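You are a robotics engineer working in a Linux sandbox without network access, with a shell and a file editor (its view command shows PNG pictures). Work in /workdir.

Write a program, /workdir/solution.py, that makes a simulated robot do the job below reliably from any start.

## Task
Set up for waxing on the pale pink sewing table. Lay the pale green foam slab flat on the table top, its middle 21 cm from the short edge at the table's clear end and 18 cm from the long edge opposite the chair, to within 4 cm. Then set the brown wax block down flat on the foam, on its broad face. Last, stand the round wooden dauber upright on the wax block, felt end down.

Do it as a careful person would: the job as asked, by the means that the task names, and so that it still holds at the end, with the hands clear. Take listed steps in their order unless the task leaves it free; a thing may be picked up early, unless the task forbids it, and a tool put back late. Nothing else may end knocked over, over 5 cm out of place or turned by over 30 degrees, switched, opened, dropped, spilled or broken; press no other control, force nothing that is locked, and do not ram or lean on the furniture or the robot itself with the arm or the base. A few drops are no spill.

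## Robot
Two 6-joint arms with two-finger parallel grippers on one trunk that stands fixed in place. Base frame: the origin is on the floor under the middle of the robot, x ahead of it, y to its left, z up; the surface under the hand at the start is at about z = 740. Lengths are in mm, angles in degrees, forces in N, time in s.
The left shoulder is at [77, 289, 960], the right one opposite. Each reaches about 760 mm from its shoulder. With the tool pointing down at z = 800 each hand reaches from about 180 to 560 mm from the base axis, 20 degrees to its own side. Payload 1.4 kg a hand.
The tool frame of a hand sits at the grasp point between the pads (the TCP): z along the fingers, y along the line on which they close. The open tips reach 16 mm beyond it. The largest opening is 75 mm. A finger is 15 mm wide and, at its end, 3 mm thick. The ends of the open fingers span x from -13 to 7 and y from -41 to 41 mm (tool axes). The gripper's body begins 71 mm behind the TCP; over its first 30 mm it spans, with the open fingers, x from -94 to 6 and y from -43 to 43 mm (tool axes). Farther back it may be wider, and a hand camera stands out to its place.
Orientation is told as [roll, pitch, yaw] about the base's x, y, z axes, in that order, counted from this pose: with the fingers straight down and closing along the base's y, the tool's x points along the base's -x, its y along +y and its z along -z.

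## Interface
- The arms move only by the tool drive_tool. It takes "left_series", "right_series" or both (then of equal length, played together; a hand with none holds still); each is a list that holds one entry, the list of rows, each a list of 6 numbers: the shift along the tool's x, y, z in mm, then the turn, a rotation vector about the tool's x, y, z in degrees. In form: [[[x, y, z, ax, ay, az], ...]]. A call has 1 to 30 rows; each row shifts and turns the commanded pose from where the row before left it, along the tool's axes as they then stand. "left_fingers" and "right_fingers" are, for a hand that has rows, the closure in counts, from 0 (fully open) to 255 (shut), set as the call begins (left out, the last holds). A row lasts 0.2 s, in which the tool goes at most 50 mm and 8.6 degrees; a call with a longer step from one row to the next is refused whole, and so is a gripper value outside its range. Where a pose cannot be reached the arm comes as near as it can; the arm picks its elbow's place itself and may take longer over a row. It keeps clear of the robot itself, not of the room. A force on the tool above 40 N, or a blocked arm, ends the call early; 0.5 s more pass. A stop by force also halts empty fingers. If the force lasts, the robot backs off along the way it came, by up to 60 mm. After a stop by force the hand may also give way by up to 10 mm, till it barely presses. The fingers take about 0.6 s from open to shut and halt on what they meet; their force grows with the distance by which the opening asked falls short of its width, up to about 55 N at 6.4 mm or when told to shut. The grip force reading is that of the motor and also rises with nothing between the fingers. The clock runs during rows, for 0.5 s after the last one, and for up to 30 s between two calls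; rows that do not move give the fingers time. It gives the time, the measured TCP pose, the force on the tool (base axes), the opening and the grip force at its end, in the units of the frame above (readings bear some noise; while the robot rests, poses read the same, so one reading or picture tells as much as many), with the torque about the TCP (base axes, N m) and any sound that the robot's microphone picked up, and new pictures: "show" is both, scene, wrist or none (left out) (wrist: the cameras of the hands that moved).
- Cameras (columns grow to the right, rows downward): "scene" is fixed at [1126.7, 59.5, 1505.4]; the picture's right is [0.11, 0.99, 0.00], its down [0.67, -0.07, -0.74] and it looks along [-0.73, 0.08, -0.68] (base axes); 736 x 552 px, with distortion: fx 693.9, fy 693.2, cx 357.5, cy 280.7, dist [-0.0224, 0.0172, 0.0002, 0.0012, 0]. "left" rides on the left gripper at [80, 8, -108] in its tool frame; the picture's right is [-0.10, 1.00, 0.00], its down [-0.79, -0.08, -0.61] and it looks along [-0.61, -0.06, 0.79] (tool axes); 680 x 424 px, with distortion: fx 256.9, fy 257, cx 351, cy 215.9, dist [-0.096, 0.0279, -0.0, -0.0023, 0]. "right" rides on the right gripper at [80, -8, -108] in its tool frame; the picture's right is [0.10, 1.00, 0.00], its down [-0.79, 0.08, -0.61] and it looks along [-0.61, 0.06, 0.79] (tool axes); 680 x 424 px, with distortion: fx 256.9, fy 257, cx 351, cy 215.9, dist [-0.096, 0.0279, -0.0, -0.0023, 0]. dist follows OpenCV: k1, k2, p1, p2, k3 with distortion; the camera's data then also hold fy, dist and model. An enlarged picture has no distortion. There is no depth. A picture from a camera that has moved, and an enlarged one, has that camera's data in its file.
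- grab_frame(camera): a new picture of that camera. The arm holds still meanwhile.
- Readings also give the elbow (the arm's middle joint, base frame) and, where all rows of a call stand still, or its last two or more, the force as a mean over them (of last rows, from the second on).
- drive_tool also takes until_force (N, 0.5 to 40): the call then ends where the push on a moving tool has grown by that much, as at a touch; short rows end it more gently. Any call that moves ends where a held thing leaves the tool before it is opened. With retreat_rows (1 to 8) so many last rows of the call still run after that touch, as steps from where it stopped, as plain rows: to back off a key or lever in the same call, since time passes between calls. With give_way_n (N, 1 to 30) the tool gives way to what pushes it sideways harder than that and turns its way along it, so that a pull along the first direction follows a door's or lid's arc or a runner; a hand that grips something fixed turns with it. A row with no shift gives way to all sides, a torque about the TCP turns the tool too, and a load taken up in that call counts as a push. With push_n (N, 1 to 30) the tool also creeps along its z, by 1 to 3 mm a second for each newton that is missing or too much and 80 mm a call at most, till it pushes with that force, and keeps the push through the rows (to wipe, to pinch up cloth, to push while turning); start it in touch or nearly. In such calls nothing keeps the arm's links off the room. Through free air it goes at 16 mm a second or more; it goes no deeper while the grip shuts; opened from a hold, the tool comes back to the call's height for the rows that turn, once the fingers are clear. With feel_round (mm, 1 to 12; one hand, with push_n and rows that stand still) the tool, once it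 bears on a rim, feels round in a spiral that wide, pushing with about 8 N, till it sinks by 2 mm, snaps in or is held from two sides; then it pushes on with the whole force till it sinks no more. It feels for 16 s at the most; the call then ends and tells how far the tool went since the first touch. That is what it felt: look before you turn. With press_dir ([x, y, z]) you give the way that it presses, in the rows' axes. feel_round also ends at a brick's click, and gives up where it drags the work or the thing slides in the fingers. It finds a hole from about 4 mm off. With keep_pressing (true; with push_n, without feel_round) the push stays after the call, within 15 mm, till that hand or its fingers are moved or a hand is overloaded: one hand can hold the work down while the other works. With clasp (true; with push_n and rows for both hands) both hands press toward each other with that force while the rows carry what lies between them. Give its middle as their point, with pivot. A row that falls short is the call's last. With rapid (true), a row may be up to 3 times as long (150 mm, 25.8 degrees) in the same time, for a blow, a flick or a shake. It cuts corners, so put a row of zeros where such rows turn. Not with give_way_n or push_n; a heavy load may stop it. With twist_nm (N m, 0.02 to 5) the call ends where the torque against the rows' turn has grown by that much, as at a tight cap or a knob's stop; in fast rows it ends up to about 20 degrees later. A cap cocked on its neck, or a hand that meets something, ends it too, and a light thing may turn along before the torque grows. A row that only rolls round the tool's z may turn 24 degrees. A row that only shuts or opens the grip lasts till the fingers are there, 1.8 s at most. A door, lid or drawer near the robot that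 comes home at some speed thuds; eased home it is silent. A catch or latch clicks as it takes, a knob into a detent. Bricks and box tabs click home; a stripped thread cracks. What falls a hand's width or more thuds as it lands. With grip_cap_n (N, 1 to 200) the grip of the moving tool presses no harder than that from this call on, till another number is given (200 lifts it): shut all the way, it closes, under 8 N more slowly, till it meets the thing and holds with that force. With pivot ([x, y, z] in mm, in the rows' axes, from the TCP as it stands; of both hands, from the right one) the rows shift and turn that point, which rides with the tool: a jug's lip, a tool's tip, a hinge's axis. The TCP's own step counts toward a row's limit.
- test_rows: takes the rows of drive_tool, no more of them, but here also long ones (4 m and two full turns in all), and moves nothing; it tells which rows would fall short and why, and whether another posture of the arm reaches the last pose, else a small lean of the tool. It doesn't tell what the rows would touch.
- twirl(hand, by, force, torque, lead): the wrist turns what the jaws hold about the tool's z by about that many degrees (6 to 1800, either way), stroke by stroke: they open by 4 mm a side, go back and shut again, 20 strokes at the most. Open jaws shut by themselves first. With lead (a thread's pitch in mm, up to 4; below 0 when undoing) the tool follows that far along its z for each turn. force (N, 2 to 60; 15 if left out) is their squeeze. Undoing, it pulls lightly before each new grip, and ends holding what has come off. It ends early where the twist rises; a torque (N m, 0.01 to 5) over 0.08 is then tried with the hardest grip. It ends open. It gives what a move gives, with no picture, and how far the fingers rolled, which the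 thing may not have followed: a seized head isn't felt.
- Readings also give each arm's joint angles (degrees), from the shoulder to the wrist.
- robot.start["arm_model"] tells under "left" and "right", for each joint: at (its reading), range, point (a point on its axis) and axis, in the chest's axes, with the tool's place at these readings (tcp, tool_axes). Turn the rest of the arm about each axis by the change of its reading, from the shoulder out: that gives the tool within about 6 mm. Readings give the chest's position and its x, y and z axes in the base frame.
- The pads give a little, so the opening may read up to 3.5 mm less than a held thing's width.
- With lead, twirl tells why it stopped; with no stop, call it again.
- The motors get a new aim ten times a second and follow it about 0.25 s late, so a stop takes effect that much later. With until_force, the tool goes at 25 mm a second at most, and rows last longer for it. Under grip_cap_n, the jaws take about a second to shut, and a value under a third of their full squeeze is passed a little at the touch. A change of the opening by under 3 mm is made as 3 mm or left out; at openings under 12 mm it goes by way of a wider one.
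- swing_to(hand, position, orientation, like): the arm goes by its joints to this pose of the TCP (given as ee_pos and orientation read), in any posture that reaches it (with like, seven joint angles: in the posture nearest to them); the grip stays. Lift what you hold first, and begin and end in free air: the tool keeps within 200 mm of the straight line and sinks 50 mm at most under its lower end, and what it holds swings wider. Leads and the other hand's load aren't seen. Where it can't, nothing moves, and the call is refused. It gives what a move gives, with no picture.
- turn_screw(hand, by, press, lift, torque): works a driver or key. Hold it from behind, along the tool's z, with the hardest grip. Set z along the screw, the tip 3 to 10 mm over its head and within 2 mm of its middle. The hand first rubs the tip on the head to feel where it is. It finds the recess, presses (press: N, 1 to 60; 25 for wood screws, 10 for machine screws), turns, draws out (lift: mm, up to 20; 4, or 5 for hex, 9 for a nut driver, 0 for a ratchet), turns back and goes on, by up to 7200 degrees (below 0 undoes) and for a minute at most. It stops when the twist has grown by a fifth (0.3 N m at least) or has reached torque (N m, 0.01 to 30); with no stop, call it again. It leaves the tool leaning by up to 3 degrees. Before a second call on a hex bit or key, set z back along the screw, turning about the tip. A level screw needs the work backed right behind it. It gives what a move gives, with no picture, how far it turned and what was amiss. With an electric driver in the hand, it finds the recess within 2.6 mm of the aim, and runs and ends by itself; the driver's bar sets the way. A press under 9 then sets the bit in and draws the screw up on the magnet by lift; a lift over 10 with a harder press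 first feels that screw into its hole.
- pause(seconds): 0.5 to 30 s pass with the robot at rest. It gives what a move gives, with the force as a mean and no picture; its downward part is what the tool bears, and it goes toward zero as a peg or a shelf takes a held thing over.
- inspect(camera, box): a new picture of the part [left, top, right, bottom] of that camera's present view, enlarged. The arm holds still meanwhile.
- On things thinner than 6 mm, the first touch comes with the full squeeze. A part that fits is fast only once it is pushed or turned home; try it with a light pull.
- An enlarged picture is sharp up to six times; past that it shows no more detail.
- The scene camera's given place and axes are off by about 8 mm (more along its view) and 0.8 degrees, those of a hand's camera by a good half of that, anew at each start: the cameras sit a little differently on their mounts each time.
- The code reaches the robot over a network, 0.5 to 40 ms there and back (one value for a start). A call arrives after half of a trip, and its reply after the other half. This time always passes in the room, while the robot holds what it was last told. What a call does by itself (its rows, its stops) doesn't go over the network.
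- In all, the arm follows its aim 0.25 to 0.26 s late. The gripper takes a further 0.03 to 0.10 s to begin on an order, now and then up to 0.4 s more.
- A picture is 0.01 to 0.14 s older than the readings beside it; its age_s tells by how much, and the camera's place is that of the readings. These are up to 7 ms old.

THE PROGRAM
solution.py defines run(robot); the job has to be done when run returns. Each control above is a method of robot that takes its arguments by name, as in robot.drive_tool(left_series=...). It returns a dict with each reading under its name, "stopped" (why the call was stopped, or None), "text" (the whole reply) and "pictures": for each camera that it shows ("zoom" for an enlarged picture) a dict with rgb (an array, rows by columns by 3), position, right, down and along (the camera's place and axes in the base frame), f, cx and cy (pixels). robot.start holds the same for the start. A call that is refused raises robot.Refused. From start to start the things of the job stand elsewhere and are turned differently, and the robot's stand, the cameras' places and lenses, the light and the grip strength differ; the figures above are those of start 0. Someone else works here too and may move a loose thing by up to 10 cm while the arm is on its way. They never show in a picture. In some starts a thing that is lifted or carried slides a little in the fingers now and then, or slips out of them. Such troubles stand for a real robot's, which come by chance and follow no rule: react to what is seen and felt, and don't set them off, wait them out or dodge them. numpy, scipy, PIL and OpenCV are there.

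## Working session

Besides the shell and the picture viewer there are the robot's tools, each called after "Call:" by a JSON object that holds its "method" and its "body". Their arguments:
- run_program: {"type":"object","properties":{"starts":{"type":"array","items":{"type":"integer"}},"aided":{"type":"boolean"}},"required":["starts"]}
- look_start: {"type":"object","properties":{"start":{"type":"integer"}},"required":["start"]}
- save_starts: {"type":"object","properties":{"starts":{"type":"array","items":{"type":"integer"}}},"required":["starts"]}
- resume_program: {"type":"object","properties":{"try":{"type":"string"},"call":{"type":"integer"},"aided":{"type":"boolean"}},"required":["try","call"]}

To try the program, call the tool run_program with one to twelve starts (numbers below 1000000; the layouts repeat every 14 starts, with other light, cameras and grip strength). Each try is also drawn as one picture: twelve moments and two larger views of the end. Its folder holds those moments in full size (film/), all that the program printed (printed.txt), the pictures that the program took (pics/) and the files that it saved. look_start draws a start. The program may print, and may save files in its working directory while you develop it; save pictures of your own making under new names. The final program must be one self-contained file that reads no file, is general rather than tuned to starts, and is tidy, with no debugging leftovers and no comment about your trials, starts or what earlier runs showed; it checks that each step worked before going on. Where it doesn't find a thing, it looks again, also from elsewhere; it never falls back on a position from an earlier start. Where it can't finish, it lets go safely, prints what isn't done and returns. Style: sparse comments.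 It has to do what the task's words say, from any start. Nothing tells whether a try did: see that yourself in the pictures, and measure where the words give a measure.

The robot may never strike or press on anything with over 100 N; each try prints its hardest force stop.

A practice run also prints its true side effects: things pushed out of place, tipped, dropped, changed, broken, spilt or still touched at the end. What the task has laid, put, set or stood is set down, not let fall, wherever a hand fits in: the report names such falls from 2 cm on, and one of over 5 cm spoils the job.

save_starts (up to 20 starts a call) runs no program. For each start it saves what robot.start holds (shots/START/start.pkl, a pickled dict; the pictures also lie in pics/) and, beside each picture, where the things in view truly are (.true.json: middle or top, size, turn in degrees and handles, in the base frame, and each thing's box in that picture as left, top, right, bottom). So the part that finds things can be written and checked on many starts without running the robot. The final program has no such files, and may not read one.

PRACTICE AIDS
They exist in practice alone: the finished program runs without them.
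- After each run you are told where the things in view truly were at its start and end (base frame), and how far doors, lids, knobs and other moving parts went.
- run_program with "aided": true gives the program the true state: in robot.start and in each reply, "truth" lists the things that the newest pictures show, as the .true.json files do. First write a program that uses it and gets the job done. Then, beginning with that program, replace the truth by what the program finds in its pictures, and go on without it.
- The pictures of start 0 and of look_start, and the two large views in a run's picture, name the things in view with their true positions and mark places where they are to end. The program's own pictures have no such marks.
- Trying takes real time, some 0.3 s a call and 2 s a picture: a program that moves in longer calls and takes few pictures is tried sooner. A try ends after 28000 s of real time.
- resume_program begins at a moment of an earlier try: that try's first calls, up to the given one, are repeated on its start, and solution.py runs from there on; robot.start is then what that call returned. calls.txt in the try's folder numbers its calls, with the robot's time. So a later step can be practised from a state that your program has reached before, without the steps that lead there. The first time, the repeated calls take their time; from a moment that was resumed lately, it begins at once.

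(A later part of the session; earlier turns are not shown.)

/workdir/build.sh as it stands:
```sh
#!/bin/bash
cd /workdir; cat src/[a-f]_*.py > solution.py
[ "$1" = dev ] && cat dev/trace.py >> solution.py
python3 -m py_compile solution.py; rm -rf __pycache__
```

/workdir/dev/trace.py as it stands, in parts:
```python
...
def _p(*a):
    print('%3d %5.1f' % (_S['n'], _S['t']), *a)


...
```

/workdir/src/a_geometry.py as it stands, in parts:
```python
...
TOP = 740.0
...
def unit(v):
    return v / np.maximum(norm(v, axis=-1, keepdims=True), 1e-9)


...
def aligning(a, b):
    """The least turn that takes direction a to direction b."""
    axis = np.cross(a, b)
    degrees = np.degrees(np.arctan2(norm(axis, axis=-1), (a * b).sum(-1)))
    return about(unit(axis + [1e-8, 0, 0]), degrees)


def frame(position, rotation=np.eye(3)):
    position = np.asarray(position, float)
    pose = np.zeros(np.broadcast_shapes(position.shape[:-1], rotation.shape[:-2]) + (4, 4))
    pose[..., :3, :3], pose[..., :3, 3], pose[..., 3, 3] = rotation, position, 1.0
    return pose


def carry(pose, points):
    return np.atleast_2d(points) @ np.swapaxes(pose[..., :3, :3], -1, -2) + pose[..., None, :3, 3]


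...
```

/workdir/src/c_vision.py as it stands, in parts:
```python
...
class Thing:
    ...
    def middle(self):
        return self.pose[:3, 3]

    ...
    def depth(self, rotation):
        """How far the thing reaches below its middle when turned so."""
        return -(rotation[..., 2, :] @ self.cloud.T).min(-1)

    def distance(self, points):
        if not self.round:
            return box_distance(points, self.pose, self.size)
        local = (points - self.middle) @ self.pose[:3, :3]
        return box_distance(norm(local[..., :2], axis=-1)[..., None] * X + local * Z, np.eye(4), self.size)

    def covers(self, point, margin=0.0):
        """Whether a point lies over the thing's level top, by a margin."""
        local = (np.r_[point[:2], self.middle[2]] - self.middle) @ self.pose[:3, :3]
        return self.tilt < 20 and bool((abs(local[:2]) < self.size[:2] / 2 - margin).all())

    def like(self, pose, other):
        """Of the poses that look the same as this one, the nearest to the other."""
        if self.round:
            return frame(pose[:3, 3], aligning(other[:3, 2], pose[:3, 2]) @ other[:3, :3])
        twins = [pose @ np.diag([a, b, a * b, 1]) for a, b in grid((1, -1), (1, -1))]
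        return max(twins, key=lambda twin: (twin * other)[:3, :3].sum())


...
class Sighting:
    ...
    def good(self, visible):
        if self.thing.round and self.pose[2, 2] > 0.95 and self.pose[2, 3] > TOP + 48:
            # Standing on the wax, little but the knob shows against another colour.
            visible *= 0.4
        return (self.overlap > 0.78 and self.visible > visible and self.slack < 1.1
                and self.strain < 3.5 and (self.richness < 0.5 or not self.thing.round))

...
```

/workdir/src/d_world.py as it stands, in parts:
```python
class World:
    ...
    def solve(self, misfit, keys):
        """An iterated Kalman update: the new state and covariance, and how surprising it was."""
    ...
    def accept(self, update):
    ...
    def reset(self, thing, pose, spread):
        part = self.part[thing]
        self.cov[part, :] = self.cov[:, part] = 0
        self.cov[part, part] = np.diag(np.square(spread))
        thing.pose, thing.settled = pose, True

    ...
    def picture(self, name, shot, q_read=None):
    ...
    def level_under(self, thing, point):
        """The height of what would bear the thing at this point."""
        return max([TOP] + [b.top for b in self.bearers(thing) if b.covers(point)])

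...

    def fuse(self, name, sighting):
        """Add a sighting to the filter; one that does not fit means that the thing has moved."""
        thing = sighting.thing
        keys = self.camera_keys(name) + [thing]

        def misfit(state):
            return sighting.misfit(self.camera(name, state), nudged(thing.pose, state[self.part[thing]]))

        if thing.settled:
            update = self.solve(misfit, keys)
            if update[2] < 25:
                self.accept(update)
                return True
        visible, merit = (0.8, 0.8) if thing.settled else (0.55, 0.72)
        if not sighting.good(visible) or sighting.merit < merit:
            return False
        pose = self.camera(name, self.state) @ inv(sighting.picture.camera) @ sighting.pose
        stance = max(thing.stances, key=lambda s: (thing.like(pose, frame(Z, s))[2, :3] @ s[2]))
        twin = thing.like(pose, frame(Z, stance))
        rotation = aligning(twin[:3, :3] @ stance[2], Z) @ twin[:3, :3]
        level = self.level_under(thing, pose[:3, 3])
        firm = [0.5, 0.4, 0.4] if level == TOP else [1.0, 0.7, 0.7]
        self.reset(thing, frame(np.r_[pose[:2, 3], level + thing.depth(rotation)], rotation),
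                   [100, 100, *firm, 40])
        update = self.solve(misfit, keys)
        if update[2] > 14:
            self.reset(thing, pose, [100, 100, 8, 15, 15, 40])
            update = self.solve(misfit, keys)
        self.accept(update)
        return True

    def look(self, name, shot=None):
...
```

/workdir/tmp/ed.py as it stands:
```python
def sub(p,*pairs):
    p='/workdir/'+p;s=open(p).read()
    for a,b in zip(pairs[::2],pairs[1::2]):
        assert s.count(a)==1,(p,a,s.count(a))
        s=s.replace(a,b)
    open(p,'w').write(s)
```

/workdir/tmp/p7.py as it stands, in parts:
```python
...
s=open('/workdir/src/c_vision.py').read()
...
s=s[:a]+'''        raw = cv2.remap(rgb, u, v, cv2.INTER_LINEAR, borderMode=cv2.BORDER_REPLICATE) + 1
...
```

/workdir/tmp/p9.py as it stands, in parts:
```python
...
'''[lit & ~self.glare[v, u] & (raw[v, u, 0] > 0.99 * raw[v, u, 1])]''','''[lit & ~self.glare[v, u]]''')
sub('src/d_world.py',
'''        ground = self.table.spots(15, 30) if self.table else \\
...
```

```bash
cd /workdir && cat dev/trace.py && cat tmp/replay.py tmp/reg.py tmp/t6.py && ls runs && cat tmp/reg1.txt && cat dev/e9.py
```

```text
# ---- development tracing ----
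import pickle as _pk, time as _tm, traceback as _tb
np.set_printoptions(precision=1, suppress=True, linewidth=200)
_S = dict(truth={}, t=0, n=0, log=[], ev=[])


class _Rec:
    def __init__(self, robot):
        self._r, self.start = robot, robot.start
        self.note(robot.start)
        _S['log'].append(('start', None, robot.start))

    def note(self, r):
        for t in r.get('truth') or []:
            n = 'foam slab' if 'corners' in t else 'wax block' if 'wax' in t['name'] else 'dauber' if t['name'] == 'felt dauber' else 'table'
            _S['truth'][n] = dict(t, call=_S['n'])
        _S['t'] = r.get('time', _S['t'])

    def __getattr__(self, k):
        f = getattr(self._r, k)
        if not callable(f) or isinstance(f, type):
            return f

        def g(**kw):
            r = f(**kw)
            _S['n'] += 1
            self.note(r)
            _S['log'].append((k, kw, r))
            if r.get('stopped'):
                print('   STOP', r['stopped'])
            return r
        return g


_OUT = []
_print = print


def print(*a):
    _OUT.append(' '.join(map(str, a)))
    if not str(a[0])[:4].strip().isdigit():
        _print(_S['n'], *a)


def _p(*a):
    print('%3d %5.1f' % (_S['n'], _S['t']), *a)


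def _wrap(cls, name, before=None, after=None):
    f = getattr(cls, name)

    def g(self, *a, **k):
        if before:
            before(self, *a, **k)
        r = f(self, *a, **k)
        if after:
            after(self, r, *a, **k)
        return r
    setattr(cls, name, g)


def _hl(p):
    y = p[:3, 1]
    h = np.degrees(np.arctan2(-y[0], y[1]))
    d = about(Z, -h) @ p[:3, 2]
    return '%s h%.0f l%.0f' % (p[:3, 3].round(), h, np.degrees(np.arctan2(d[0], -d[2])))


def _look_after(w, seen, name, shot=None):
    out = []
    for t in w.things:
        if t.pose is None:
            out.append('%s:none' % t.name[0]); continue
        T = _S['truth'].get(t.name)
        m = (w.holder.pose @ w.in_hand)[:3, 3] if t is w.held else t.middle
        e = '%s/%s' % ((m - T['centre']).round().astype(int), T.get('tilt', '')) if T and T['call'] == _S['n'] else (m.round().astype(int) if t in seen else '')
        out.append('%s%s%s t%.0f' % (t.name[0].upper() if t in seen else t.name[0], '*' if t is w.held else ' ', e, t.tilt))
    if w.held:
        out.append('ih %s %s' % (w.in_hand[:3, 3], (w.in_hand[:3, :3].T @ Z).round(2) * 100))
        T = _S['truth'].get('foam slab')
        if w.held is w.things[0] and T and T['call'] == _S['n']:
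            out.append(str([int(c[2]) for c in T['corners']]))
    _p('look', name[0], ' | '.join(out))


_wrap(World, 'look', after=_look_after)
_wrap(World, 'locate_table', after=lambda w, r: _p('table', w.table.goal, round(w.table.fit), (np.array(_S['truth']['table']['top']) + [-104, -182, 0]) if 'table' in _S['truth'] else ''))
_wrap(Job, 'pick', before=lambda j, p: _p('PICK', p.arm.name, p.thing.name, _hl(p.grip)))
_wrap(Job, 'release_pose', after=lambda j, r: _p('release', _hl(r)))
_wrap(Job, 'travel', after=lambda j, r, arm, goal: _p('travel', arm.name, _hl(goal), 'miss', offset(arm.pose, goal)))
_wrap(Arm, 'reach', after=lambda arm, r, goal, **k: _p('reach', arm.name, _hl(goal), 'miss', offset(arm.pose, goal), 'F', _S['log'][-1][2].get(arm.name + '_contact_force')))
_wrap(Arm, 'fingers', after=lambda arm, r, *a, **k: _p('fingers', arm.name, a, arm.gap, _S['log'][-1][2].get(arm.name + '_grip_force')))
_wrap(World, 'take', after=lambda w, r, t, a, ih: _S['ev'].append((_S['n'], 'take', t.name, a.name, ih.copy())))
_wrap(World, 'release', after=lambda w, r: _S['ev'].append((_S['n'], 'release')))
_wrap(World, 'forget', after=lambda w, r, t: (_S['ev'].append((_S['n'], 'forget', t.name)), _p('FORGET', t.name)))
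_run = run


def run(robot):
    try:
        _run(_Rec(robot))
    except Exception:
        print(_tb.format_exc())
    finally:
        _pk.dump(_S['log'], open('log.pkl', 'wb'))
        open('trace.txt', 'w').write('\n'.join(_OUT) + '\n')
        _pk.dump(_S['ev'], open('ev.pkl', 'wb'))
# replay.py RUN [calls to show] : replays the World on a job log with the present dev build
import sys,pickle,time
exec(open('/workdir/solution.py').read())
import builtins
TILES=[]
def overlay(s,label=''):
    p=s.picture;im=np.clip(p.rgb[...,::-1]*190,0,255).astype(np.uint8);hs=[p.hull(carry(s.pose,x)) for x in s.thing.parts];A=np.vstack(hs);c=(A.min(0)+A.max(0))/2;r=min(max(np.ptp(A,axis=0))*.9+8,330);k=130/r
    M=np.array([[k,0,130-k*c[0]],[0,k,130-k*c[1]]]);t=cv2.warpAffine(im,M,(260,260))
    m=cv2.warpAffine(s.mask.astype(np.uint8),M,(260,260),flags=cv2.INTER_NEAREST);cv2.drawContours(t,cv2.findContours(m,cv2.RETR_LIST,cv2.CHAIN_APPROX_NONE)[0],-1,(255,128,0),1)
    hd=cv2.warpAffine(s.hidden.astype(np.uint8),M,(260,260),flags=cv2.INTER_NEAREST)>0;t[hd,0]=np.clip(t[hd,0].astype(int)+60,0,255)
    for h in hs: cv2.polylines(t,[np.clip((h*k+M[:,2])*16,-1e5,1e5).astype(np.int32)],True,(0,0,255),1,cv2.LINE_AA,4)
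    cv2.putText(t,label,(2,12),0,.42,(0,0,200),1)
    cv2.putText(t,'o%.2f v%.2f s%.1f k%.2f r%.2f t%d'%(s.overlap,s.visible,s.strain,s.slack,s.richness,np.degrees(np.arccos(np.clip(s.pose[2,2],-1,1)))),(2,254),0,.42,(0,0,200),1)
    TILES.append(t)
def flush(cols=6):
    if not TILES:return
    while len(TILES)%cols:TILES.append(np.zeros((260,260,3),np.uint8))
    cv2.imwrite('/workdir/tmp/a.png',np.vstack([np.hstack(TILES[i:i+cols]) for i in range(0,min(len(TILES),cols*6),cols)]))
class RB: pass
def replay(run,show=(),name='dauber',upto=10**9,forget=False,hook=None):
    L=pickle.load(open(f'/workdir/runs/{run}/log.pkl','rb'));EV=pickle.load(open(f'/workdir/runs/{run}/ev.pkl','rb'))
    _S.update(truth={},t=0,n=0,log=[],ev=[]);del _OUT[:]
    rb=RB();rb.start=L[0][2];rec=_Rec(rb);j=Job(rec);w=j.world;T={t.name:t for t in j.things}
    for n,sh in rb.start['pictures'].items(): w.remember(n,sh)
    w.locate_table()
    for n in('scene','left','right'):w.look(n,rb.start['pictures'][n])
    w.locate_table();cal=0
    sight=World.sight
    for n,(k,kw,r) in enumerate(L[1:],1):
        if n>upto:break
        _S['n']=n;rec.note(r)
        if k!='grab_frame' and k!='inspect':
            for a in j.arms.values():
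                if a.name+'_ee_pos' in r:a.read(r)
        else:
            c=kw['camera'];last={}
            if n in show:
                rf=Sighting.refine
                def refine(s,*a,**k2):
                    o=rf(s,*a,**k2)
                    if s.thing.name==name: last.setdefault('l',[]).append(s)
                    return o
                Sighting.refine=refine
            seen=w.look(c,r['pictures'][c])
            if hook:hook(j,n,c,seen,r)
            if n in show:
                Sighting.refine=rf
                l=last.get('l',[])
                l=l[len(l)//2:] if len(l)>1 else l
                for s in l[:1]+sorted(l[1:],key=lambda s:-s.merit)[:1]: overlay(s,f'{run[4:]} {n} {c}')
            if c!='scene' and cal<4:
                w.remember(c,r['pictures'][c]);cal+=1
                if cal==4:w.locate_table()
        for e in EV:
            if e[0]==n:
                if e[1]=='take':w.take(T[e[2]],j.arms[e[3]],e[4])
                elif e[1]=='release':w.release()
                elif forget:w.forget(T[e[2]])
    return j
if __name__=='__main__':
    for a in sys.argv[1:]:
        run,_,ns=a.partition(':');ns=[int(x) for x in ns.split(',') if x]
        replay(run,ns,upto=max(ns) if ns else 10**9)
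        lo=min(ns)-3 if ns else 0
        builtins.print('\n'.join(l[:190] for l in _OUT if not l[:3].strip().isdigit() or int(l[:3])>=lo))
    flush()
# reg.py TAG runs... : replay statistics
from replay import *
import replay as R,multiprocessing as mp
def one(run):
    st=Counter();errs=[];t0=time.time()
    def hook(j,n,c,seen,r):
        w=j.world;tr=R._S['truth'];E={}
        for t in j.things:
            T=tr.get(t.name)
            if T and T['call']==n and not(t is w.held and (t is j.foam or c=='scene')):
                k=t.name[0]+('s' if c=='scene' else 'h');st[k,'n']+=1;st[k]+=t in seen
                if t in seen and t is not w.held:E[t]=t.middle-T['centre']
        if n>10:
            for t,e in E.items():
                o=[u.middle-tr[u.name]['centre'] for u in j.things if u is not t and u in E]
                if o: errs.append((min(norm(e-x) for x in o),n,t.name[0]))
    replay(run,hook=hook,upto=140)
    e=np.array([x[0] for x in errs])
    return '%s %s | rel %.1f p95 %.1f worst %s %.0fs'%(run,' '.join('%s %d/%d'%(k,st[k],st[k,'n']) for k in('fh','fs','wh','ws','dh','ds')),np.median(e),np.percentile(e,95),[(round(a),b,c) for a,b,c in sorted(errs)[-2:]],time.time()-t0)
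if __name__=='__main__':
    with mp.Pool(2) as p:
        for l in p.imap(one,sys.argv[1:]):builtins.print(l,flush=True)
from replay import *
# t6.py THING run:calls ...
name={'f':'foam slab','w':'wax block','d':'dauber'}[sys.argv[1]]
for a in sys.argv[2:]:
    if len(a)==1: name={'f':'foam slab','w':'wax block','d':'dauber'}[a];continue
    run,ns=a.split(':');ns=[int(x) for x in ns.split(',')];replay(run,ns,name=name,upto=max(ns))
flush()
002_start12
003_start2
004_start2
005_start0
005_start1
005_start10
005_start13
005_start4
005_start5
006_start6
008_start1
008_start4
009_start0
009_start10
009_start11
009_start12
009_start2
009_start3
009_start4
009_start5
009_start6
009_start7
009_start8
009_start9
010_start11
010_start9
011_start0
012_start0
012_start9
013_start9
014_start9
015_start8
015_start9
016_start42
016_start43
016_start44
016_start46
016_start47
016_start48
016_start49
016_start50
016_start51
016_start52
016_start54
016_start55
016_start42 fh 21/23 fs 14/14 wh 19/26 ws 14/14 dh 24/26 ds 14/14 | rel 0.6 p95 1.1 worst [(2, 36, 'f'), (2, 36, 'w')] 21s
016_start44 fh 16/24 fs 15/16 wh 20/27 ws 14/16 dh 17/27 ds 16/16 | rel 1.2 p95 1.8 worst [(2, 64, 'd'), (2, 88, 'd')] 23s
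016_start46 fh 13/23 fs 14/14 wh 18/26 ws 14/14 dh 25/26 ds 14/14 | rel 0.9 p95 1.3 worst [(1, 32, 'w'), (2, 36, 'f')] 20s
016_start49 fh 15/26 fs 17/17 wh 20/29 ws 17/17 dh 22/29 ds 17/17 | rel 1.1 p95 3.7 worst [(4, 77, 'd'), (4, 80, 'd')] 23s
016_start50 fh 15/23 fs 14/14 wh 20/26 ws 14/14 dh 26/26 ds 14/14 | rel 0.4 p95 1.0 worst [(1, 33, 'f'), (1, 90, 'w')] 20s
016_start51 fh 16/25 fs 17/17 wh 23/28 ws 16/17 dh 25/28 ds 17/17 | rel 1.6 p95 4.0 worst [(5, 35, 'd'), (5, 35, 'f')] 25s
016_start52 fh 5/31 fs 22/22 wh 20/34 ws 22/22 dh 25/34 ds 22/22 | rel 1.5 p95 5.8 worst [(6, 71, 'd'), (6, 71, 'f')] 22s
016_start55 fh 19/40 fs 1/36 wh 27/43 ws 4/38 dh 41/43 ds 37/38 | rel 1.1 p95 3.8 worst [(4, 127, 'f'), (5, 133, 'f')] 42s
009_start8 fh 18/26 fs 20/20 wh 27/29 ws 18/20 dh 22/29 ds 20/20 | rel 0.6 p95 1.3 worst [(1, 87, 'w'), (2, 88, 'd')] 21s
009_start9 fh 28/35 fs 26/26 wh 32/41 ws 28/28 dh 37/41 ds 28/28 | rel 2.2 p95 6.2 worst [(7, 104, 'd'), (19, 59, 'w')] 28s
009_start11 fh 34/37 fs 29/29 wh 32/39 ws 28/29 dh 27/39 ds 28/29 | rel 0.7 p95 2.0 worst [(2, 34, 'f'), (2, 34, 'w')] 29s
009_start12 fh 27/38 fs 10/28 wh 35/41 ws 12/27 dh 28/40 ds 12/27 | rel 1.0 p95 2.0 worst [(3, 74, 'd'), (3, 74, 'w')] 28s


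def run(robot):
    robot=_Rec(robot);j=Job(robot);w=j.world;P=j.planner;f=j.foam;arm=j.arms['left']
    j.calibrate()
    def T(pic=True):
        if pic: robot.grab_frame(camera='left')
        return np.array(_S['truth']['foam slab']['centre']),np.array(_S['truth']['foam slab']['corners'])
    def yaw(c): d=c[1]-c[0]+c[2]-c[3];return np.degrees(np.arctan2(d[1],d[0]))
    def soft(fn,*a,**k):
        for _ in range(2):
            try: return fn(*a,**k)
            except Setback as e: stops.append(1)
    def grip(bite,lean,floor):
        ax=f.pose[:3,:2].T*[1,1,0];cs=grid((-1,1),(-1,1));pts=f.middle+cs*f.size[:2]/2@ax
        i=norm(pts[:,:2]-[300,420],axis=1).argmin();inw=-unit(cs[i]@ax);R=hand_axes(np.cross(Z,inw),lean)
        g=frame(pts[i]+bite*inw-R@[1,0,16],R);g[2,3]+=TOP+floor-carry(g,finger_cloud(0,1))[:,2].min();return g
    rng=np.random.default_rng(int(robot.start['left_ee_pos'][0]*10));V=[VARIANTS[i] for i in rng.permutation(len(VARIANTS))]
    home=None;rows=[]
    for k,v in enumerate(V):
        bite,lean,floor,gap=v;stops=[]
        g=grip(bite,lean,floor);soft(j.go,arm,g@frame(-45*Z))
        if f not in w.look('left'): f.fresh=False;j.find(f);soft(j.go,arm,grip(bite,lean,floor)@frame(-45*Z));w.look('left')
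        g=grip(bite,lean,floor);c0,k0=T(False);ci=norm(k0[:,:2]-g[:2,3],axis=1).argmin()
        if home is None: home=g[:3,3]+[-70,20,0];hh=g[:3,1].copy()
        soft(arm.reach,g,pace=7,tries=2,within=2.5);h0=arm.pose;F=_S['log'][-1][2]['left_contact_force']
        arm.fingers(gap);g0=arm.gap,arm.squeeze;h1=arm.pose;n=_S['n']
        up=shifted(g,45*Z);soft(arm.reach,up,pace=9,tries=1)
        R=aligning(g[:3,1],hh)@g[:3,:3];end=frame(np.r_[home[:2],h1[2,3]+1],R)
        soft(arm.reach,frame(end[:3,3]+[-60,0,45],about(Z,-20)@R),pace=22,tries=1);soft(arm.reach,shifted(end,45*Z),pace=22,tries=1)
        c2,k2=T();h2=arm.pose;g1=arm.gap,arm.squeeze
        slip=(h2[2,3]-h0[2,3])-(k2[ci,2]-k0[ci,2])
        soft(arm.reach,end,pace=7,tries=1);h3=arm.pose;arm.fingers(OPEN);soft(arm.reach,arm.pose@frame(-50*Z),pace=10,tries=1);w.release() if w.held else None
        f.pose=h3@inv(h0)@f.pose;f.pose=frame(np.r_[f.middle[:2],751],aligning(f.up,Z)@f.pose[:3,:3]);exp=f.middle.copy();f.settled=False
        if f not in w.look('left'): f.fresh=False;j.find(f)
        print('V',v,n,'z%.0f Fz%.0f'%(h0[2,3]-g[2,3]+floor,F[2]),'rise%.0f'%(h1[2,3]-h0[2,3]),'grip',g0,g1,'slip %.0f'%slip,'stops',len(stops),'err %.0f'%norm((f.middle-exp)[:2]))
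    _pk.dump(_S['log'], open('log.pkl', 'wb'));open('trace.txt', 'w').write('\n'.join(_OUT) + '\n')
```

```bash
cd /workdir && ./build.sh dev && cd tmp && python3 replay.py 016_start48:35,36,38,39,44,45 | cut -c1-200; sed -n 1,200p ../runs/016_start48/trace.txt | awk '$1>=28 && $1<=60' | cut -c1-200
```

```text
 32  59.7 look l f*[ 0 -6 13]/ t0 | w [-7 -1  0]/0 t0 | d [-7 -4  0]/0 t0 | ih [-67.1 -46.1  71.7] [-46. -45. -77.] | [759, 790, 787, 762]
 33  59.7 look s f*[ 1 -6 13]/ t0 | W [-7 -1  0]/0 t0 | D [-7 -4  0]/0 t0 | ih [-67.1 -46.1  71.7] [-46. -45. -77.] | [759, 790, 787, 762]
 35  61.7 look l f*[ 1 -4  3]/ t0 | W [ 28 -85  -9]/0 t7 | d [-7 -4  0]/0 t0 | ih [-67.1 -46.1  71.7] [-46. -45. -77.] | [759, 764, 761, 748]
 36  61.7 look s f*[ 2 -4  3]/ t0 | W [-5  0  2]/0 t4 | D [-7 -4  0]/0 t0 | ih [-67.1 -46.1  71.7] [-46. -45. -77.] | [759, 764, 761, 748]
 40  68.6 look l f [0 2 0]/ t0 | w [-4  1  3]/0 t4 | D [-6 -3  0]/0 t0
 41  68.6 look s F [-18  -4  -9]/ t10 | W [-4  2  3]/0 t3 | D [-6 -3  0]/0 t0
 44  79.9 look r F [-7  1  4]/ t4 | W [-8  0  3]/0 t1 | d [-10  -5   0]/0 t0
 45  79.9 look s F [-8  1  4]/ t6 | W [-7  0  3]/0 t1 | D [-10  -5   0]/0 t0
 28  53.7 fingers left (4,) 7.4 36.3
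 29  55.4 reach left [633. 126. 775.] h-46 l41 miss [-1.7  0.7 -7.2  0.3  0.7  0.1] F [2.0, -0.5, -2.8]
 30  55.4 look l f*[ 0 -6  1]/ t0 | W [-7 -1  0]/0 t0 | D [-7 -4  0]/0 t0 | ih [-67.1 -46.1  71.7] [-46. -45. -77.] | [751, 759, 755, 755]
 30  55.4 release [378. 214. 763.] h-45 l40
 31  59.7 travel left [378. 214. 798.] h-45 l40 miss [-2.3  0.8  1.   0.2  0.   0.1]
 32  59.7 look l f*[ 0 -6 13]/ t0 | w [-7 -1  0]/0 t0 | d [-7 -4  0]/0 t0 | ih [-67.1 -46.1  71.7] [-46. -45. -77.] | [759, 790, 787, 762]
 33  59.7 look s f*[ 1 -6 13]/ t0 | W [-7 -1  0]/0 t0 | D [-7 -4  0]/0 t0 | ih [-67.1 -46.1  71.7] [-46. -45. -77.] | [759, 790, 787, 762]
 33  59.7 release [377. 214. 763.] h-45 l40
 34  61.7 reach left [377. 214. 775.] h-45 l40 miss [-1.1  0.3 -1.7 -0.   0.4 -0.2] F [0.0, 0.3, 1.3]
 35  61.7 look l f*[ 1 -4  3]/ t0 | W [ 27 -84  -9]/0 t7 | d [-7 -4  0]/0 t0 | ih [-67.1 -46.1  71.7] [-46. -45. -77.] | [759, 764, 761, 748]
 36  61.7 look s f*[ 2 -4  3]/ t0 | W [-5  1  2]/0 t5 | D [-7 -4  0]/0 t0 | ih [-67.1 -46.1  71.7] [-46. -45. -77.] | [759, 764, 761, 748]
 36  61.7 release [378. 214. 763.] h-45 l40
 37  64.0 reach left [378. 214. 761.] h-45 l40 miss [ 1.1 -0.4  0.  -0.1 -0.3 -0. ] F [0.8, 0.5, 2.1]
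 38  66.1 fingers left (75.0,) 74.9 0.0
 40  68.6 look l f [0 2 0]/ t0 | w [-5  2  3]/0 t5 | D [-6 -3  0]/0 t0
 41  68.6 look s F [-18  -5  -9]/ t9 | W [-4  2  3]/0 t3 | D [-6 -3  0]/0 t0
 41  68.6 table [413.3 112.5 740. ] 324 [419. 115. 740.]
 41  68.6 PICK right foam slab [355.   7. 759.] h42 l40
 43  79.9 travel right [321. -13. 805.] h42 l40 miss [ 0.8 -3.2 -0.7 -0.   0.2 -0.2]
 44  79.9 look r F [-6  2  5]/ t4 | W [-8  1  3]/0 t1 | d [-10  -5   0]/0 t0
 45  79.9 look s F [-6  1  5]/ t6 | W [-8  1  3]/0 t1 | D [-10  -5   0]/0 t0
 47  83.8 reach right [348.   6. 778.] h39 l40 miss [-0.9  0.2 -0.6  0.1 -0.1 -0.1] F [0.4, 1.3, 1.1]
 48  83.8 look r f [-7  2  4]/ t6 | w [-8  1  2]/0 t1 | D [-10  -5   0]/0 t0
 49  83.8 look s F [-7  2  4]/ t7 | W [-8  1  2]/0 t1 | D [-9 -5  0]/0 t0
 52  88.7 reach right [361.  16. 759.] h39 l40 miss [-0.4  0.5  2.1  0.2  0.2  0.2] F [-5.7, -6.8, 8.9]
 53  88.7 look r f [-7  2  4]/ t7 | w [-8  1  2]/0 t1 | D [-9 -5  0]/0 t0
 54  90.6 reach right [361.  16. 753.] h39 l40 miss [-1.   1.1  7.1  0.3  0.1  0.2] F [-8.0, -9.2, 15.4]
 55  93.5 fingers right (4,) 9.3 36.9
 56  95.2 reach right [368.  22. 780.] h39 l43 miss [-1.  -2.7 -8.2 -1.   0.7 -0. ] F [0.3, 1.0, -1.6]
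 57  95.2 look r f*[-11  10  12]/ t8 | w [-8  1  2]/0 t1 | D [-9 -5  0]/0 t0 | ih [-73.5  44.8  64.7] [ 42. -42. -81.] | [760, 760, 747, 751]
 57  95.2 release [366.  16. 759.] h39 l36
 60 101.1 fingers right (75.0,) 75.0 0.0
```

```bash
cd /workdir/tmp && cat ed.py && python3 - <<'E'
from ed import sub
sub('src/d_world.py','''        visible, merit = (0.8, 0.8) if thing.settled else (0.55, 0.72)
        if not sighting.good(visible) or sighting.merit < merit:
            return False
        pose = self.camera(name, self.state) @ inv(sighting.picture.camera) @ sighting.pose
        stance = max(thing.stances, key=lambda s: (thing.like(pose, frame(Z, s))[2, :3] @ s[2]))
        twin = thing.like(pose, frame(Z, stance))
        rotation = aligning(twin[:3, :3] @ stance[2], Z) @ twin[:3, :3]
        level = self.level_under(thing, pose[:3, 3])
        firm = [0.5, 0.4, 0.4] if level == TOP else [1.0, 0.7, 0.7]
        self.reset(thing, frame(np.r_[pose[:2, 3], level + thing.depth(rotation)], rotation),
                   [100, 100, *firm, 40])
        update = self.solve(misfit, keys)
        if update[2] > 14:
            self.reset(thing, pose, [100, 100, 8, 15, 15, 40])
            update = self.solve(misfit, keys)
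        self.accept(update)
        return True
''','''        visible, merit = (0.8, 0.8) if thing.settled else (0.55, 0.72)
        camera = self.camera(name, self.state)
        pose = camera @ inv(sighting.picture.camera) @ sighting.pose
        grazing = unit(camera[:3, 3] - pose[:3, 3])[2] < 0.26
        if grazing or not sighting.good(visible) or sighting.merit < merit:
            return False
        before = thing.pose, thing.settled, self.cov.copy()
        for guess, spread, limit in self.ways_to_rest(thing, pose):
            self.reset(thing, guess, [100, 100, *spread, 40])
            update = self.solve(misfit, keys)
            _dbg(thing, name, update[2], limit)
            if update[2] < limit:
                self.accept(update)
                return True
        thing.pose, thing.settled, self.cov = before
        return False
''','''    def fuse(self, name, sighting):''','''    def ways_to_rest(self, thing, pose):
        """Poses near this one, each with its spread in height and tilt and the misfit it may have."""
        stance = max(thing.stances, key=lambda s: (thing.like(pose, frame(Z, s))[2, :3] @ s[2]))
        twin = thing.like(pose, frame(Z, stance))
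        rotation = aligning(twin[:3, :3] @ stance[2], Z) @ twin[:3, :3]
        level = self.level_under(thing, pose[:3, 3])
        level_pose = frame(np.r_[pose[:2, 3], level + thing.depth(rotation)], rotation)
        firm = [0.5, 0.4, 0.4] if level == TOP else [1.0, 0.7, 0.7]
        props = [other for other in self.things if other is not thing and other.pose is not None
                 and other.middle[2] < pose[2, 3] + 4 and not other.covers(pose[:3, 3], 5)
                 and other.distance(carry(pose, thing.cloud)).min() < 8]
        if props:
            return [(level_pose, firm, 14), (pose, [8, 15, 15], 40)]
        return [(level_pose, firm, 40)]

    def fuse(self, name, sighting):''')
E
cd /workdir; cat >> dev/trace.py <<'E'


def _dbg(thing, name, chi, limit):
    if chi > 10:
        _p('   chi', thing.name, name, round(chi, 1), limit)
E
./build.sh dev; cd tmp; python3 replay.py 016_start48:35,36,41,44,45 | cut -c1-200
```

```text
def sub(p,*pairs):
    p='/workdir/'+p;s=open(p).read()
    for a,b in zip(pairs[::2],pairs[1::2]):
        assert s.count(a)==1,(p,a,s.count(a))
        s=s.replace(a,b)
    open(p,'w').write(s)
 32  59.7 look l f*[ 0 -6 13]/ t0 | w [-7 -1  0]/0 t0 | d [-7 -4  0]/0 t0 | ih [-67.1 -46.1  71.7] [-46. -45. -77.] | [759, 790, 787, 762]
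 33  59.7 look s f*[ 1 -6 13]/ t0 | W [-7 -1  0]/0 t0 | D [-7 -4  0]/0 t0 | ih [-67.1 -46.1  71.7] [-46. -45. -77.] | [759, 790, 787, 762]
 35  61.7 look l f*[ 1 -4  3]/ t0 | w [-7 -1  0]/0 t0 | d [-7 -4  0]/0 t0 | ih [-67.1 -46.1  71.7] [-46. -45. -77.] | [759, 764, 761, 748]
 36  61.7 look s f*[ 1 -4  3]/ t0 | W [-7 -1  0]/0 t0 | D [-7 -4  0]/0 t0 | ih [-67.1 -46.1  71.7] [-46. -45. -77.] | [759, 764, 761, 748]
 40  68.6 look l f [-1  1  1]/ t0 | w [-7 -1  0]/0 t0 | D [-7 -4  0]/0 t0
 41  68.6    chi foam slab scene 24.5 40
 41  68.6 look s F [-10   0   0]/ t0 | W [-7 -1  0]/0 t0 | D [-7 -3  0]/0 t0
 44  79.9 look r F [-10  -1   0]/ t0 | W [-11  -3   0]/0 t0 | d [-11  -7   0]/0 t0
 45  79.9 look s F [-11  -2   0]/ t1 | W [-11  -3   0]/0 t0 | D [-11  -6   0]/0 t0
```

```bash
cd /workdir/tmp && python3 - <<'E'
from ed import sub
sub('tmp/reg.py',"[(round(a),b,c) for a,b,c in sorted(errs)[-2:]],time.time()-t0)","[(round(a),b,c) for a,b,c in sorted(errs)[-2:]],time.time()-t0)+''.join('\\n     '+l for l in R._OUT if ' chi ' in l)")
E
python3 reg.py 016_start{42,43,44,46,47,48,49,50,51,52,54,55} 009_start{8,9,11,12} | tee reg2.txt
```

```text
016_start42 fh 21/23 fs 14/14 wh 19/26 ws 14/14 dh 24/26 ds 14/14 | rel 0.6 p95 1.1 worst [(2, 36, 'f'), (2, 36, 'w')] 22s
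016_start43 fh 13/13 fs 7/7 wh 16/16 ws 9/9 dh 12/16 ds 9/9 | rel 0.7 p95 1.4 worst [(2, 47, 'd'), (2, 47, 'f')] 19s
016_start44 fh 16/24 fs 15/16 wh 20/27 ws 14/16 dh 17/27 ds 16/16 | rel 1.3 p95 2.0 worst [(3, 33, 'd'), (3, 33, 'f')] 24s
016_start46 fh 13/23 fs 14/14 wh 18/26 ws 14/14 dh 25/26 ds 14/14 | rel 0.9 p95 1.4 worst [(1, 13, 'w'), (2, 36, 'f')] 24s
      10  27.8    chi wax block left 26.8 40
016_start47 fh 25/31 fs 1/19 wh 30/34 ws 12/17 dh 28/34 ds 17/19 | rel 3.3 p95 8.7 worst [(9, 63, 'd'), (9, 63, 'w')] 30s
     112 165.7    chi dauber right 11.3 40
016_start48 fh 19/31 fs 20/20 wh 24/38 ws 22/22 dh 28/38 ds 22/22 | rel 3.3 p95 6.3 worst [(7, 117, 'd'), (7, 120, 'd')] 25s
      41  68.6    chi foam slab scene 24.5 40
016_start49 fh 15/26 fs 17/17 wh 19/29 ws 17/17 dh 22/29 ds 17/17 | rel 1.2 p95 3.9 worst [(4, 77, 'd'), (4, 80, 'd')] 25s
016_start50 fh 15/23 fs 14/14 wh 20/26 ws 14/14 dh 26/26 ds 14/14 | rel 0.4 p95 1.0 worst [(1, 71, 'd'), (1, 90, 'w')] 21s
016_start51 fh 17/25 fs 17/17 wh 23/28 ws 16/17 dh 25/28 ds 17/17 | rel 1.7 p95 4.1 worst [(4, 62, 'f'), (4, 68, 'd')] 25s
016_start52 fh 7/31 fs 22/22 wh 20/34 ws 22/22 dh 25/34 ds 22/22 | rel 1.5 p95 5.0 worst [(5, 35, 'd'), (5, 35, 'f')] 24s
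016_start54 fh 19/23 fs 14/14 wh 20/26 ws 14/14 dh 14/26 ds 14/14 | rel 0.8 p95 1.9 worst [(2, 59, 'f'), (3, 35, 'f')] 19s
016_start55 fh 21/40 fs 1/36 wh 32/43 ws 4/38 dh 41/43 ds 37/38 | rel 0.9 p95 1.7 worst [(2, 139, 'w'), (2, 11, 'f')] 41s
009_start8 fh 18/26 fs 20/20 wh 27/29 ws 19/20 dh 22/29 ds 20/20 | rel 0.6 p95 1.4 worst [(1, 87, 'w'), (2, 88, 'd')] 26s
009_start9 fh 28/35 fs 26/26 wh 31/41 ws 28/28 dh 37/41 ds 28/28 | rel 2.3 p95 6.4 worst [(7, 103, 'd'), (7, 104, 'd')] 32s
009_start11 fh 35/37 fs 29/29 wh 31/39 ws 28/29 dh 27/39 ds 28/29 | rel 0.7 p95 1.9 worst [(2, 34, 'f'), (2, 34, 'w')] 33s
009_start12 fh 30/38 fs 10/28 wh 35/41 ws 12/27 dh 28/40 ds 12/27 | rel 0.9 p95 2.0 worst [(3, 74, 'd'), (3, 71, 'd')] 31s
```

Call:
{"method": "run_program", "body": {"starts": [43,48,52,55,47,45,53,41], "aided": true}}

```text
start 43: the program ran to its end; ended at 145 s after 89 calls; force stops 0; side effects: none; picture: runs/017_start43/film.png
truly, at the start (base frame, mm): foam block middle [673.0, 28.0, 751.0]; second sewing table top top [523.0, 297.0, 740.0], turned -135.0 degrees; leather wax block middle [495.0, -92.0, 751.0], turned 37.0 degrees; felt dauber middle [559.0, -209.0, 773.0], turned -84.0 degrees
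truly, at the end (base frame, mm): foam block middle [414.0, 111.0, 751.0]; second sewing table top top [523.0, 297.0, 740.0], turned -135.0 degrees; leather wax block middle [413.0, 111.0, 772.0], turned 37.0 degrees; felt dauber middle [413.0, 111.0, 816.0], turned -86.0 degrees
89 Done.

start 48: the program ran to its end; ended at 154 s after 93 calls; force stops 0; side effects: none; picture: runs/017_start48/film.png
truly, at the start (base frame, mm): foam block middle [673.0, 28.0, 751.0]; second sewing table top top [523.0, 297.0, 740.0], turned -135.0 degrees; leather wax block middle [479.0, -114.0, 751.0], turned 134.0 degrees; felt dauber middle [637.0, -156.0, 773.0], turned 75.0 degrees
truly, at the end (base frame, mm): foam block middle [413.0, 112.0, 751.0]; second sewing table top top [523.0, 297.0, 740.0], turned -135.0 degrees; leather wax block middle [414.0, 110.0, 772.0], turned 165.0 degrees; felt dauber middle [417.0, 111.0, 816.0], turned 75.0 degrees
40 Setback: the wax block has been moved
93 Done.

start 52: the program ran to its end; ended at 178 s after 111 calls; force stops 0; side effects: none; picture: runs/017_start52/film.png
truly, at the start (base frame, mm): foam block middle [673.0, 28.0, 751.0]; second sewing table top top [523.0, 297.0, 740.0], turned -135.0 degrees; leather wax block middle [414.0, -31.0, 751.0], turned 100.0 degrees; felt dauber middle [525.0, -200.0, 773.0], turned -77.0 degrees
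truly, at the end (base frame, mm): foam block middle [416.0, 107.0, 751.0]; second sewing table top top [523.0, 297.0, 740.0], turned -135.0 degrees; leather wax block middle [415.0, 106.0, 772.0], turned 99.0 degrees; felt dauber middle [414.0, 108.0, 816.0], turned -108.0 degrees
51 Setback: the hand does not get to the wax block
111 Done.

start 55: the program ran to its end; ended at 162 s after 97 calls; force stops 0; side effects: none; picture: runs/017_start55/film.png
truly, at the start (base frame, mm): foam block middle [673.0, 28.0, 751.0]; second sewing table top top [523.0, 297.0, 740.0], turned -135.0 degrees; leather wax block middle [443.0, -132.0, 751.0], turned 60.0 degrees; felt dauber middle [589.0, -194.0, 773.0], turned 122.0 degrees
truly, at the end (base frame, mm): foam block middle [420.0, 112.0, 751.0]; second sewing table top top [523.0, 297.0, 740.0], turned -135.0 degrees; leather wax block middle [420.0, 112.0, 772.0], turned 59.0 degrees; felt dauber middle [419.0, 114.0, 816.0], turned 121.0 degrees
45 Setback: the wax block is not where it was
97 Done.

start 47: the program ran to its end; ended at 182 s after 119 calls; force stops 0; side effects: none; picture: runs/017_start47/film.png
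truly, at the start (base frame, mm): foam block middle [673.0, 28.0, 751.0]; second sewing table top top [523.0, 297.0, 740.0], turned -135.0 degrees; leather wax block middle [496.0, 81.0, 751.0], turned -7.0 degrees; felt dauber middle [590.0, -155.0, 773.0], turned -83.0 degrees
truly, at the end (base frame, mm): foam block middle [423.0, 105.0, 751.0]; second sewing table top top [523.0, 297.0, 740.0], turned -135.0 degrees; leather wax block middle [423.0, 105.0, 772.0], turned -9.0 degrees; felt dauber middle [424.0, 108.0, 816.0], turned -83.0 degrees
68 Setback: the wax block has been moved
119 Done.

start 45: the program ran to its end; ended at 145 s after 89 calls; force stops 0; side effects: none; picture: runs/017_start45/film.png
truly, at the start (base frame, mm): foam block middle [673.0, -43.0, 751.0]; second sewing table top top [523.0, 226.0, 740.0], turned -135.0 degrees; leather wax block middle [454.0, -201.0, 751.0], turned -110.0 degrees; felt dauber middle [576.0, -264.0, 773.0], turned -134.0 degrees
truly, at the end (base frame, mm): foam block middle [414.0, 38.0, 751.0]; second sewing table top top [523.0, 226.0, 740.0], turned -135.0 degrees; leather wax block middle [414.0, 38.0, 772.0], turned -110.0 degrees; felt dauber middle [414.0, 38.0, 816.0], turned -135.0 degrees
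89 Done.

start 53: the program ran to its end; ended at 142 s after 87 calls; force stops 0; side effects: none; picture: runs/017_start53/film.png
truly, at the start (base frame, mm): foam block middle [638.0, -8.0, 751.0]; second sewing table top top [488.0, 262.0, 740.0], turned -135.0 degrees; leather wax block middle [482.0, -82.0, 751.0], turned 59.0 degrees; felt dauber middle [520.0, -242.0, 773.0], turned -67.0 degrees
truly, at the end (base frame, mm): foam block middle [378.0, 75.0, 751.0]; second sewing table top top [488.0, 262.0, 740.0], turned -135.0 degrees; leather wax block middle [380.0, 75.0, 772.0], turned 58.0 degrees; felt dauber middle [379.0, 74.0, 816.0], turned -63.0 degrees
87 Done.

start 41: the program ran to its end; ended at 142 s after 85 calls; force stops 0; side effects: none; picture: runs/017_start41/film.png
truly, at the start (base frame, mm): foam block middle [673.0, 28.0, 751.0]; second sewing table top top [523.0, 297.0, 740.0], turned -135.0 degrees; leather wax block middle [443.0, -132.0, 751.0], turned 60.0 degrees; felt dauber middle [589.0, -194.0, 773.0], turned 122.0 degrees
truly, at the end (base frame, mm): foam block middle [420.0, 113.0, 751.0]; second sewing table top top [523.0, 297.0, 740.0], turned -135.0 degrees; leather wax block middle [418.0, 112.0, 772.0], turned 61.0 degrees; felt dauber middle [416.0, 112.0, 816.0], turned 124.0 degrees
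85 Done.
```

View /workdir/runs/017_start52/film.png

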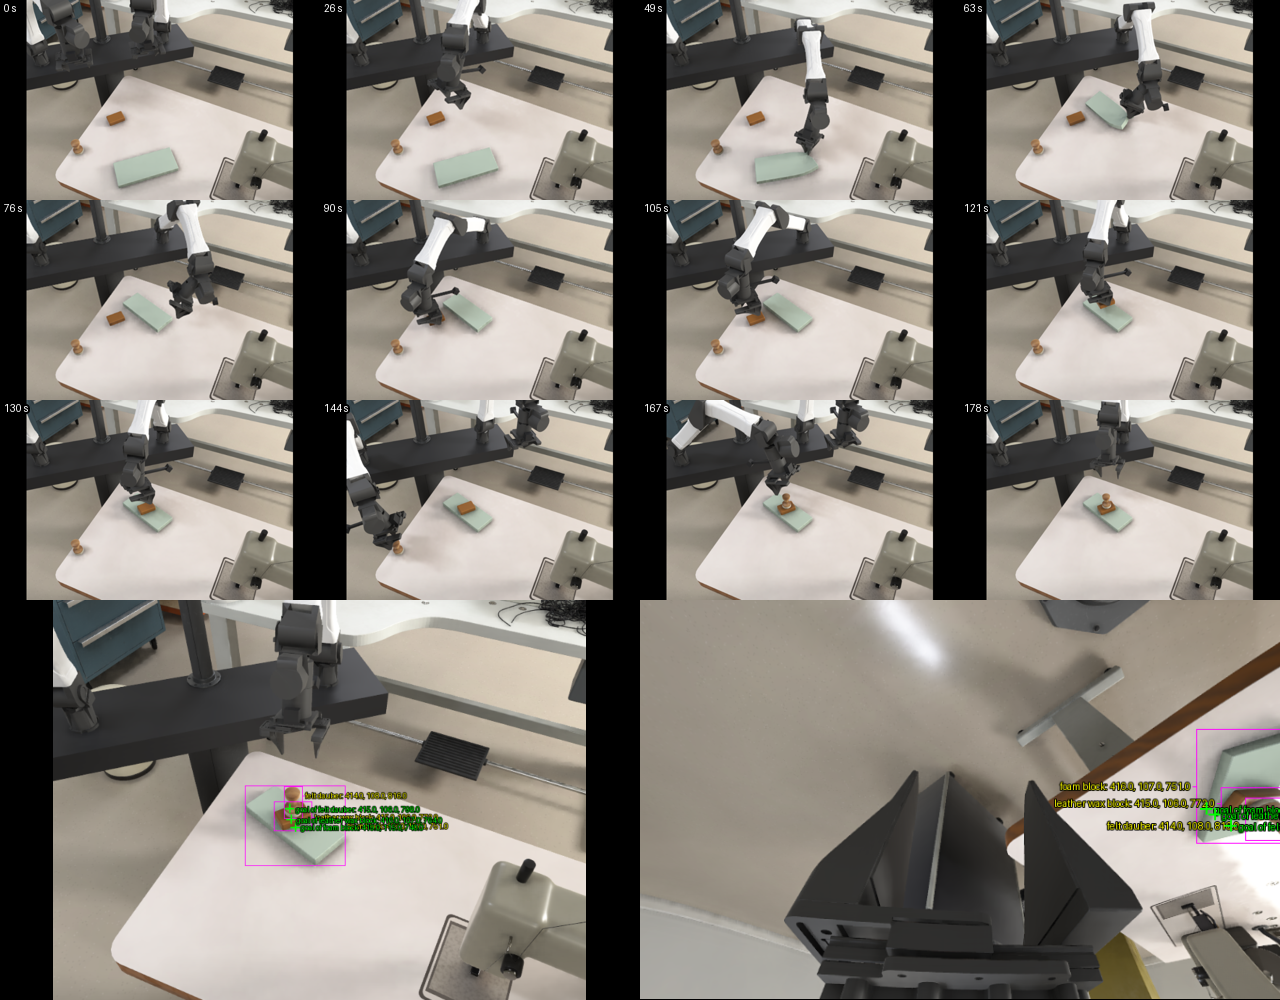

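```bash
cd /workdir && awk '$1>=36 && $1<=64' runs/017_start52/trace.txt | cut -c1-190
```

```text
 36  75.8 fingers left (70.0,) 70.0 0.1
 37  78.9 travel left [414. -18. 821.] h-80 l5 miss [ 1.5 -3.   1.2 -0.6 -0.3  0.2]
 38  78.9 look l f [-1  4  0]/ t0 | W [0 4 0]/0 t0 | d [2 5 0]/0 t0
 39  78.9 look s F [-1  4  0]/ t0 | W [0 4 0]/0 t0 | D [2 5 0]/0 t0
 42  83.8 reach left [413. -20. 786.] h-80 l5 miss [-4.8  3.3 -4.5  0.9  0.8 -0.2] F [-4.0, 4.6, -0.8]
 43  83.8 look l f [-1  5  0]/ t0 | W [0 5 0]/0 t0 | d [1 5 0]/0 t0
 44  83.8 look s F [-1  5  0]/ t0 | W [0 5 0]/0 t0 | D [1 5 0]/0 t0
 47  88.3 reach left [413. -22. 761.] h-80 l5 miss [ 3.  -3.2  1.1 -0.8 -0.4 -0.1] F [-2.4, 2.9, 0.1]
 48  88.3 look l f [-1  5  0]/ t0 | W [0 5 0]/0 t0 | d [1 5 0]/0 t0
 51  92.5 reach left [413. -22. 761.] h-80 l5 miss [ 2.4 -2.4  6.3 -0.1 -0.2 -0.3] F [-8.9, 7.3, 1.4]
 52  94.4 fingers left (75.0,) 74.8 0.1
 54  97.0 look l f [-1  5  0]/ t0 | W [0 5 0]/0 t0 | d [1 5 0]/0 t0
 55  97.0 look s F [-1  5  0]/ t0 | W [0 5 0]/0 t0 | D [1 5 0]/0 t0
 55  97.0 table [412.7 117.6 740. ] 315 [419. 115. 740.]
 55  97.0 PICK left wax block [413. -22. 761.] h-80 l5
 56 103.6 fingers left (70.0,) 70.0 0.1
 57 104.7 reach left [413. -16. 821.] h-80 l5 miss [-0.1 -0.3 -1.5  0.2  0.   0.3] F [4.4, -5.3, 0.1]
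 58 104.7 look l f [-1  5  0]/ t0 | W [0 5 0]/0 t0 | d [1 5 0]/0 t0
 59 104.7 look s F [-1  5  0]/ t0 | W [0 5 0]/0 t0 | D [1 5 0]/0 t0
 61 108.3 reach left [413. -19. 786.] h-80 l5 miss [ 1.6 -2.8 -0.6 -0.4 -0.4 -0.4] F [-3.5, 3.5, 1.1]
 62 108.3 look l f [-1  5  0]/ t0 | W [0 5 0]/0 t0 | d [1 6 0]/0 t0
 63 108.3 look s F [-1  5  0]/ t0 | W [0 5 0]/0 t0 | D [1 6 0]/0 t0
```

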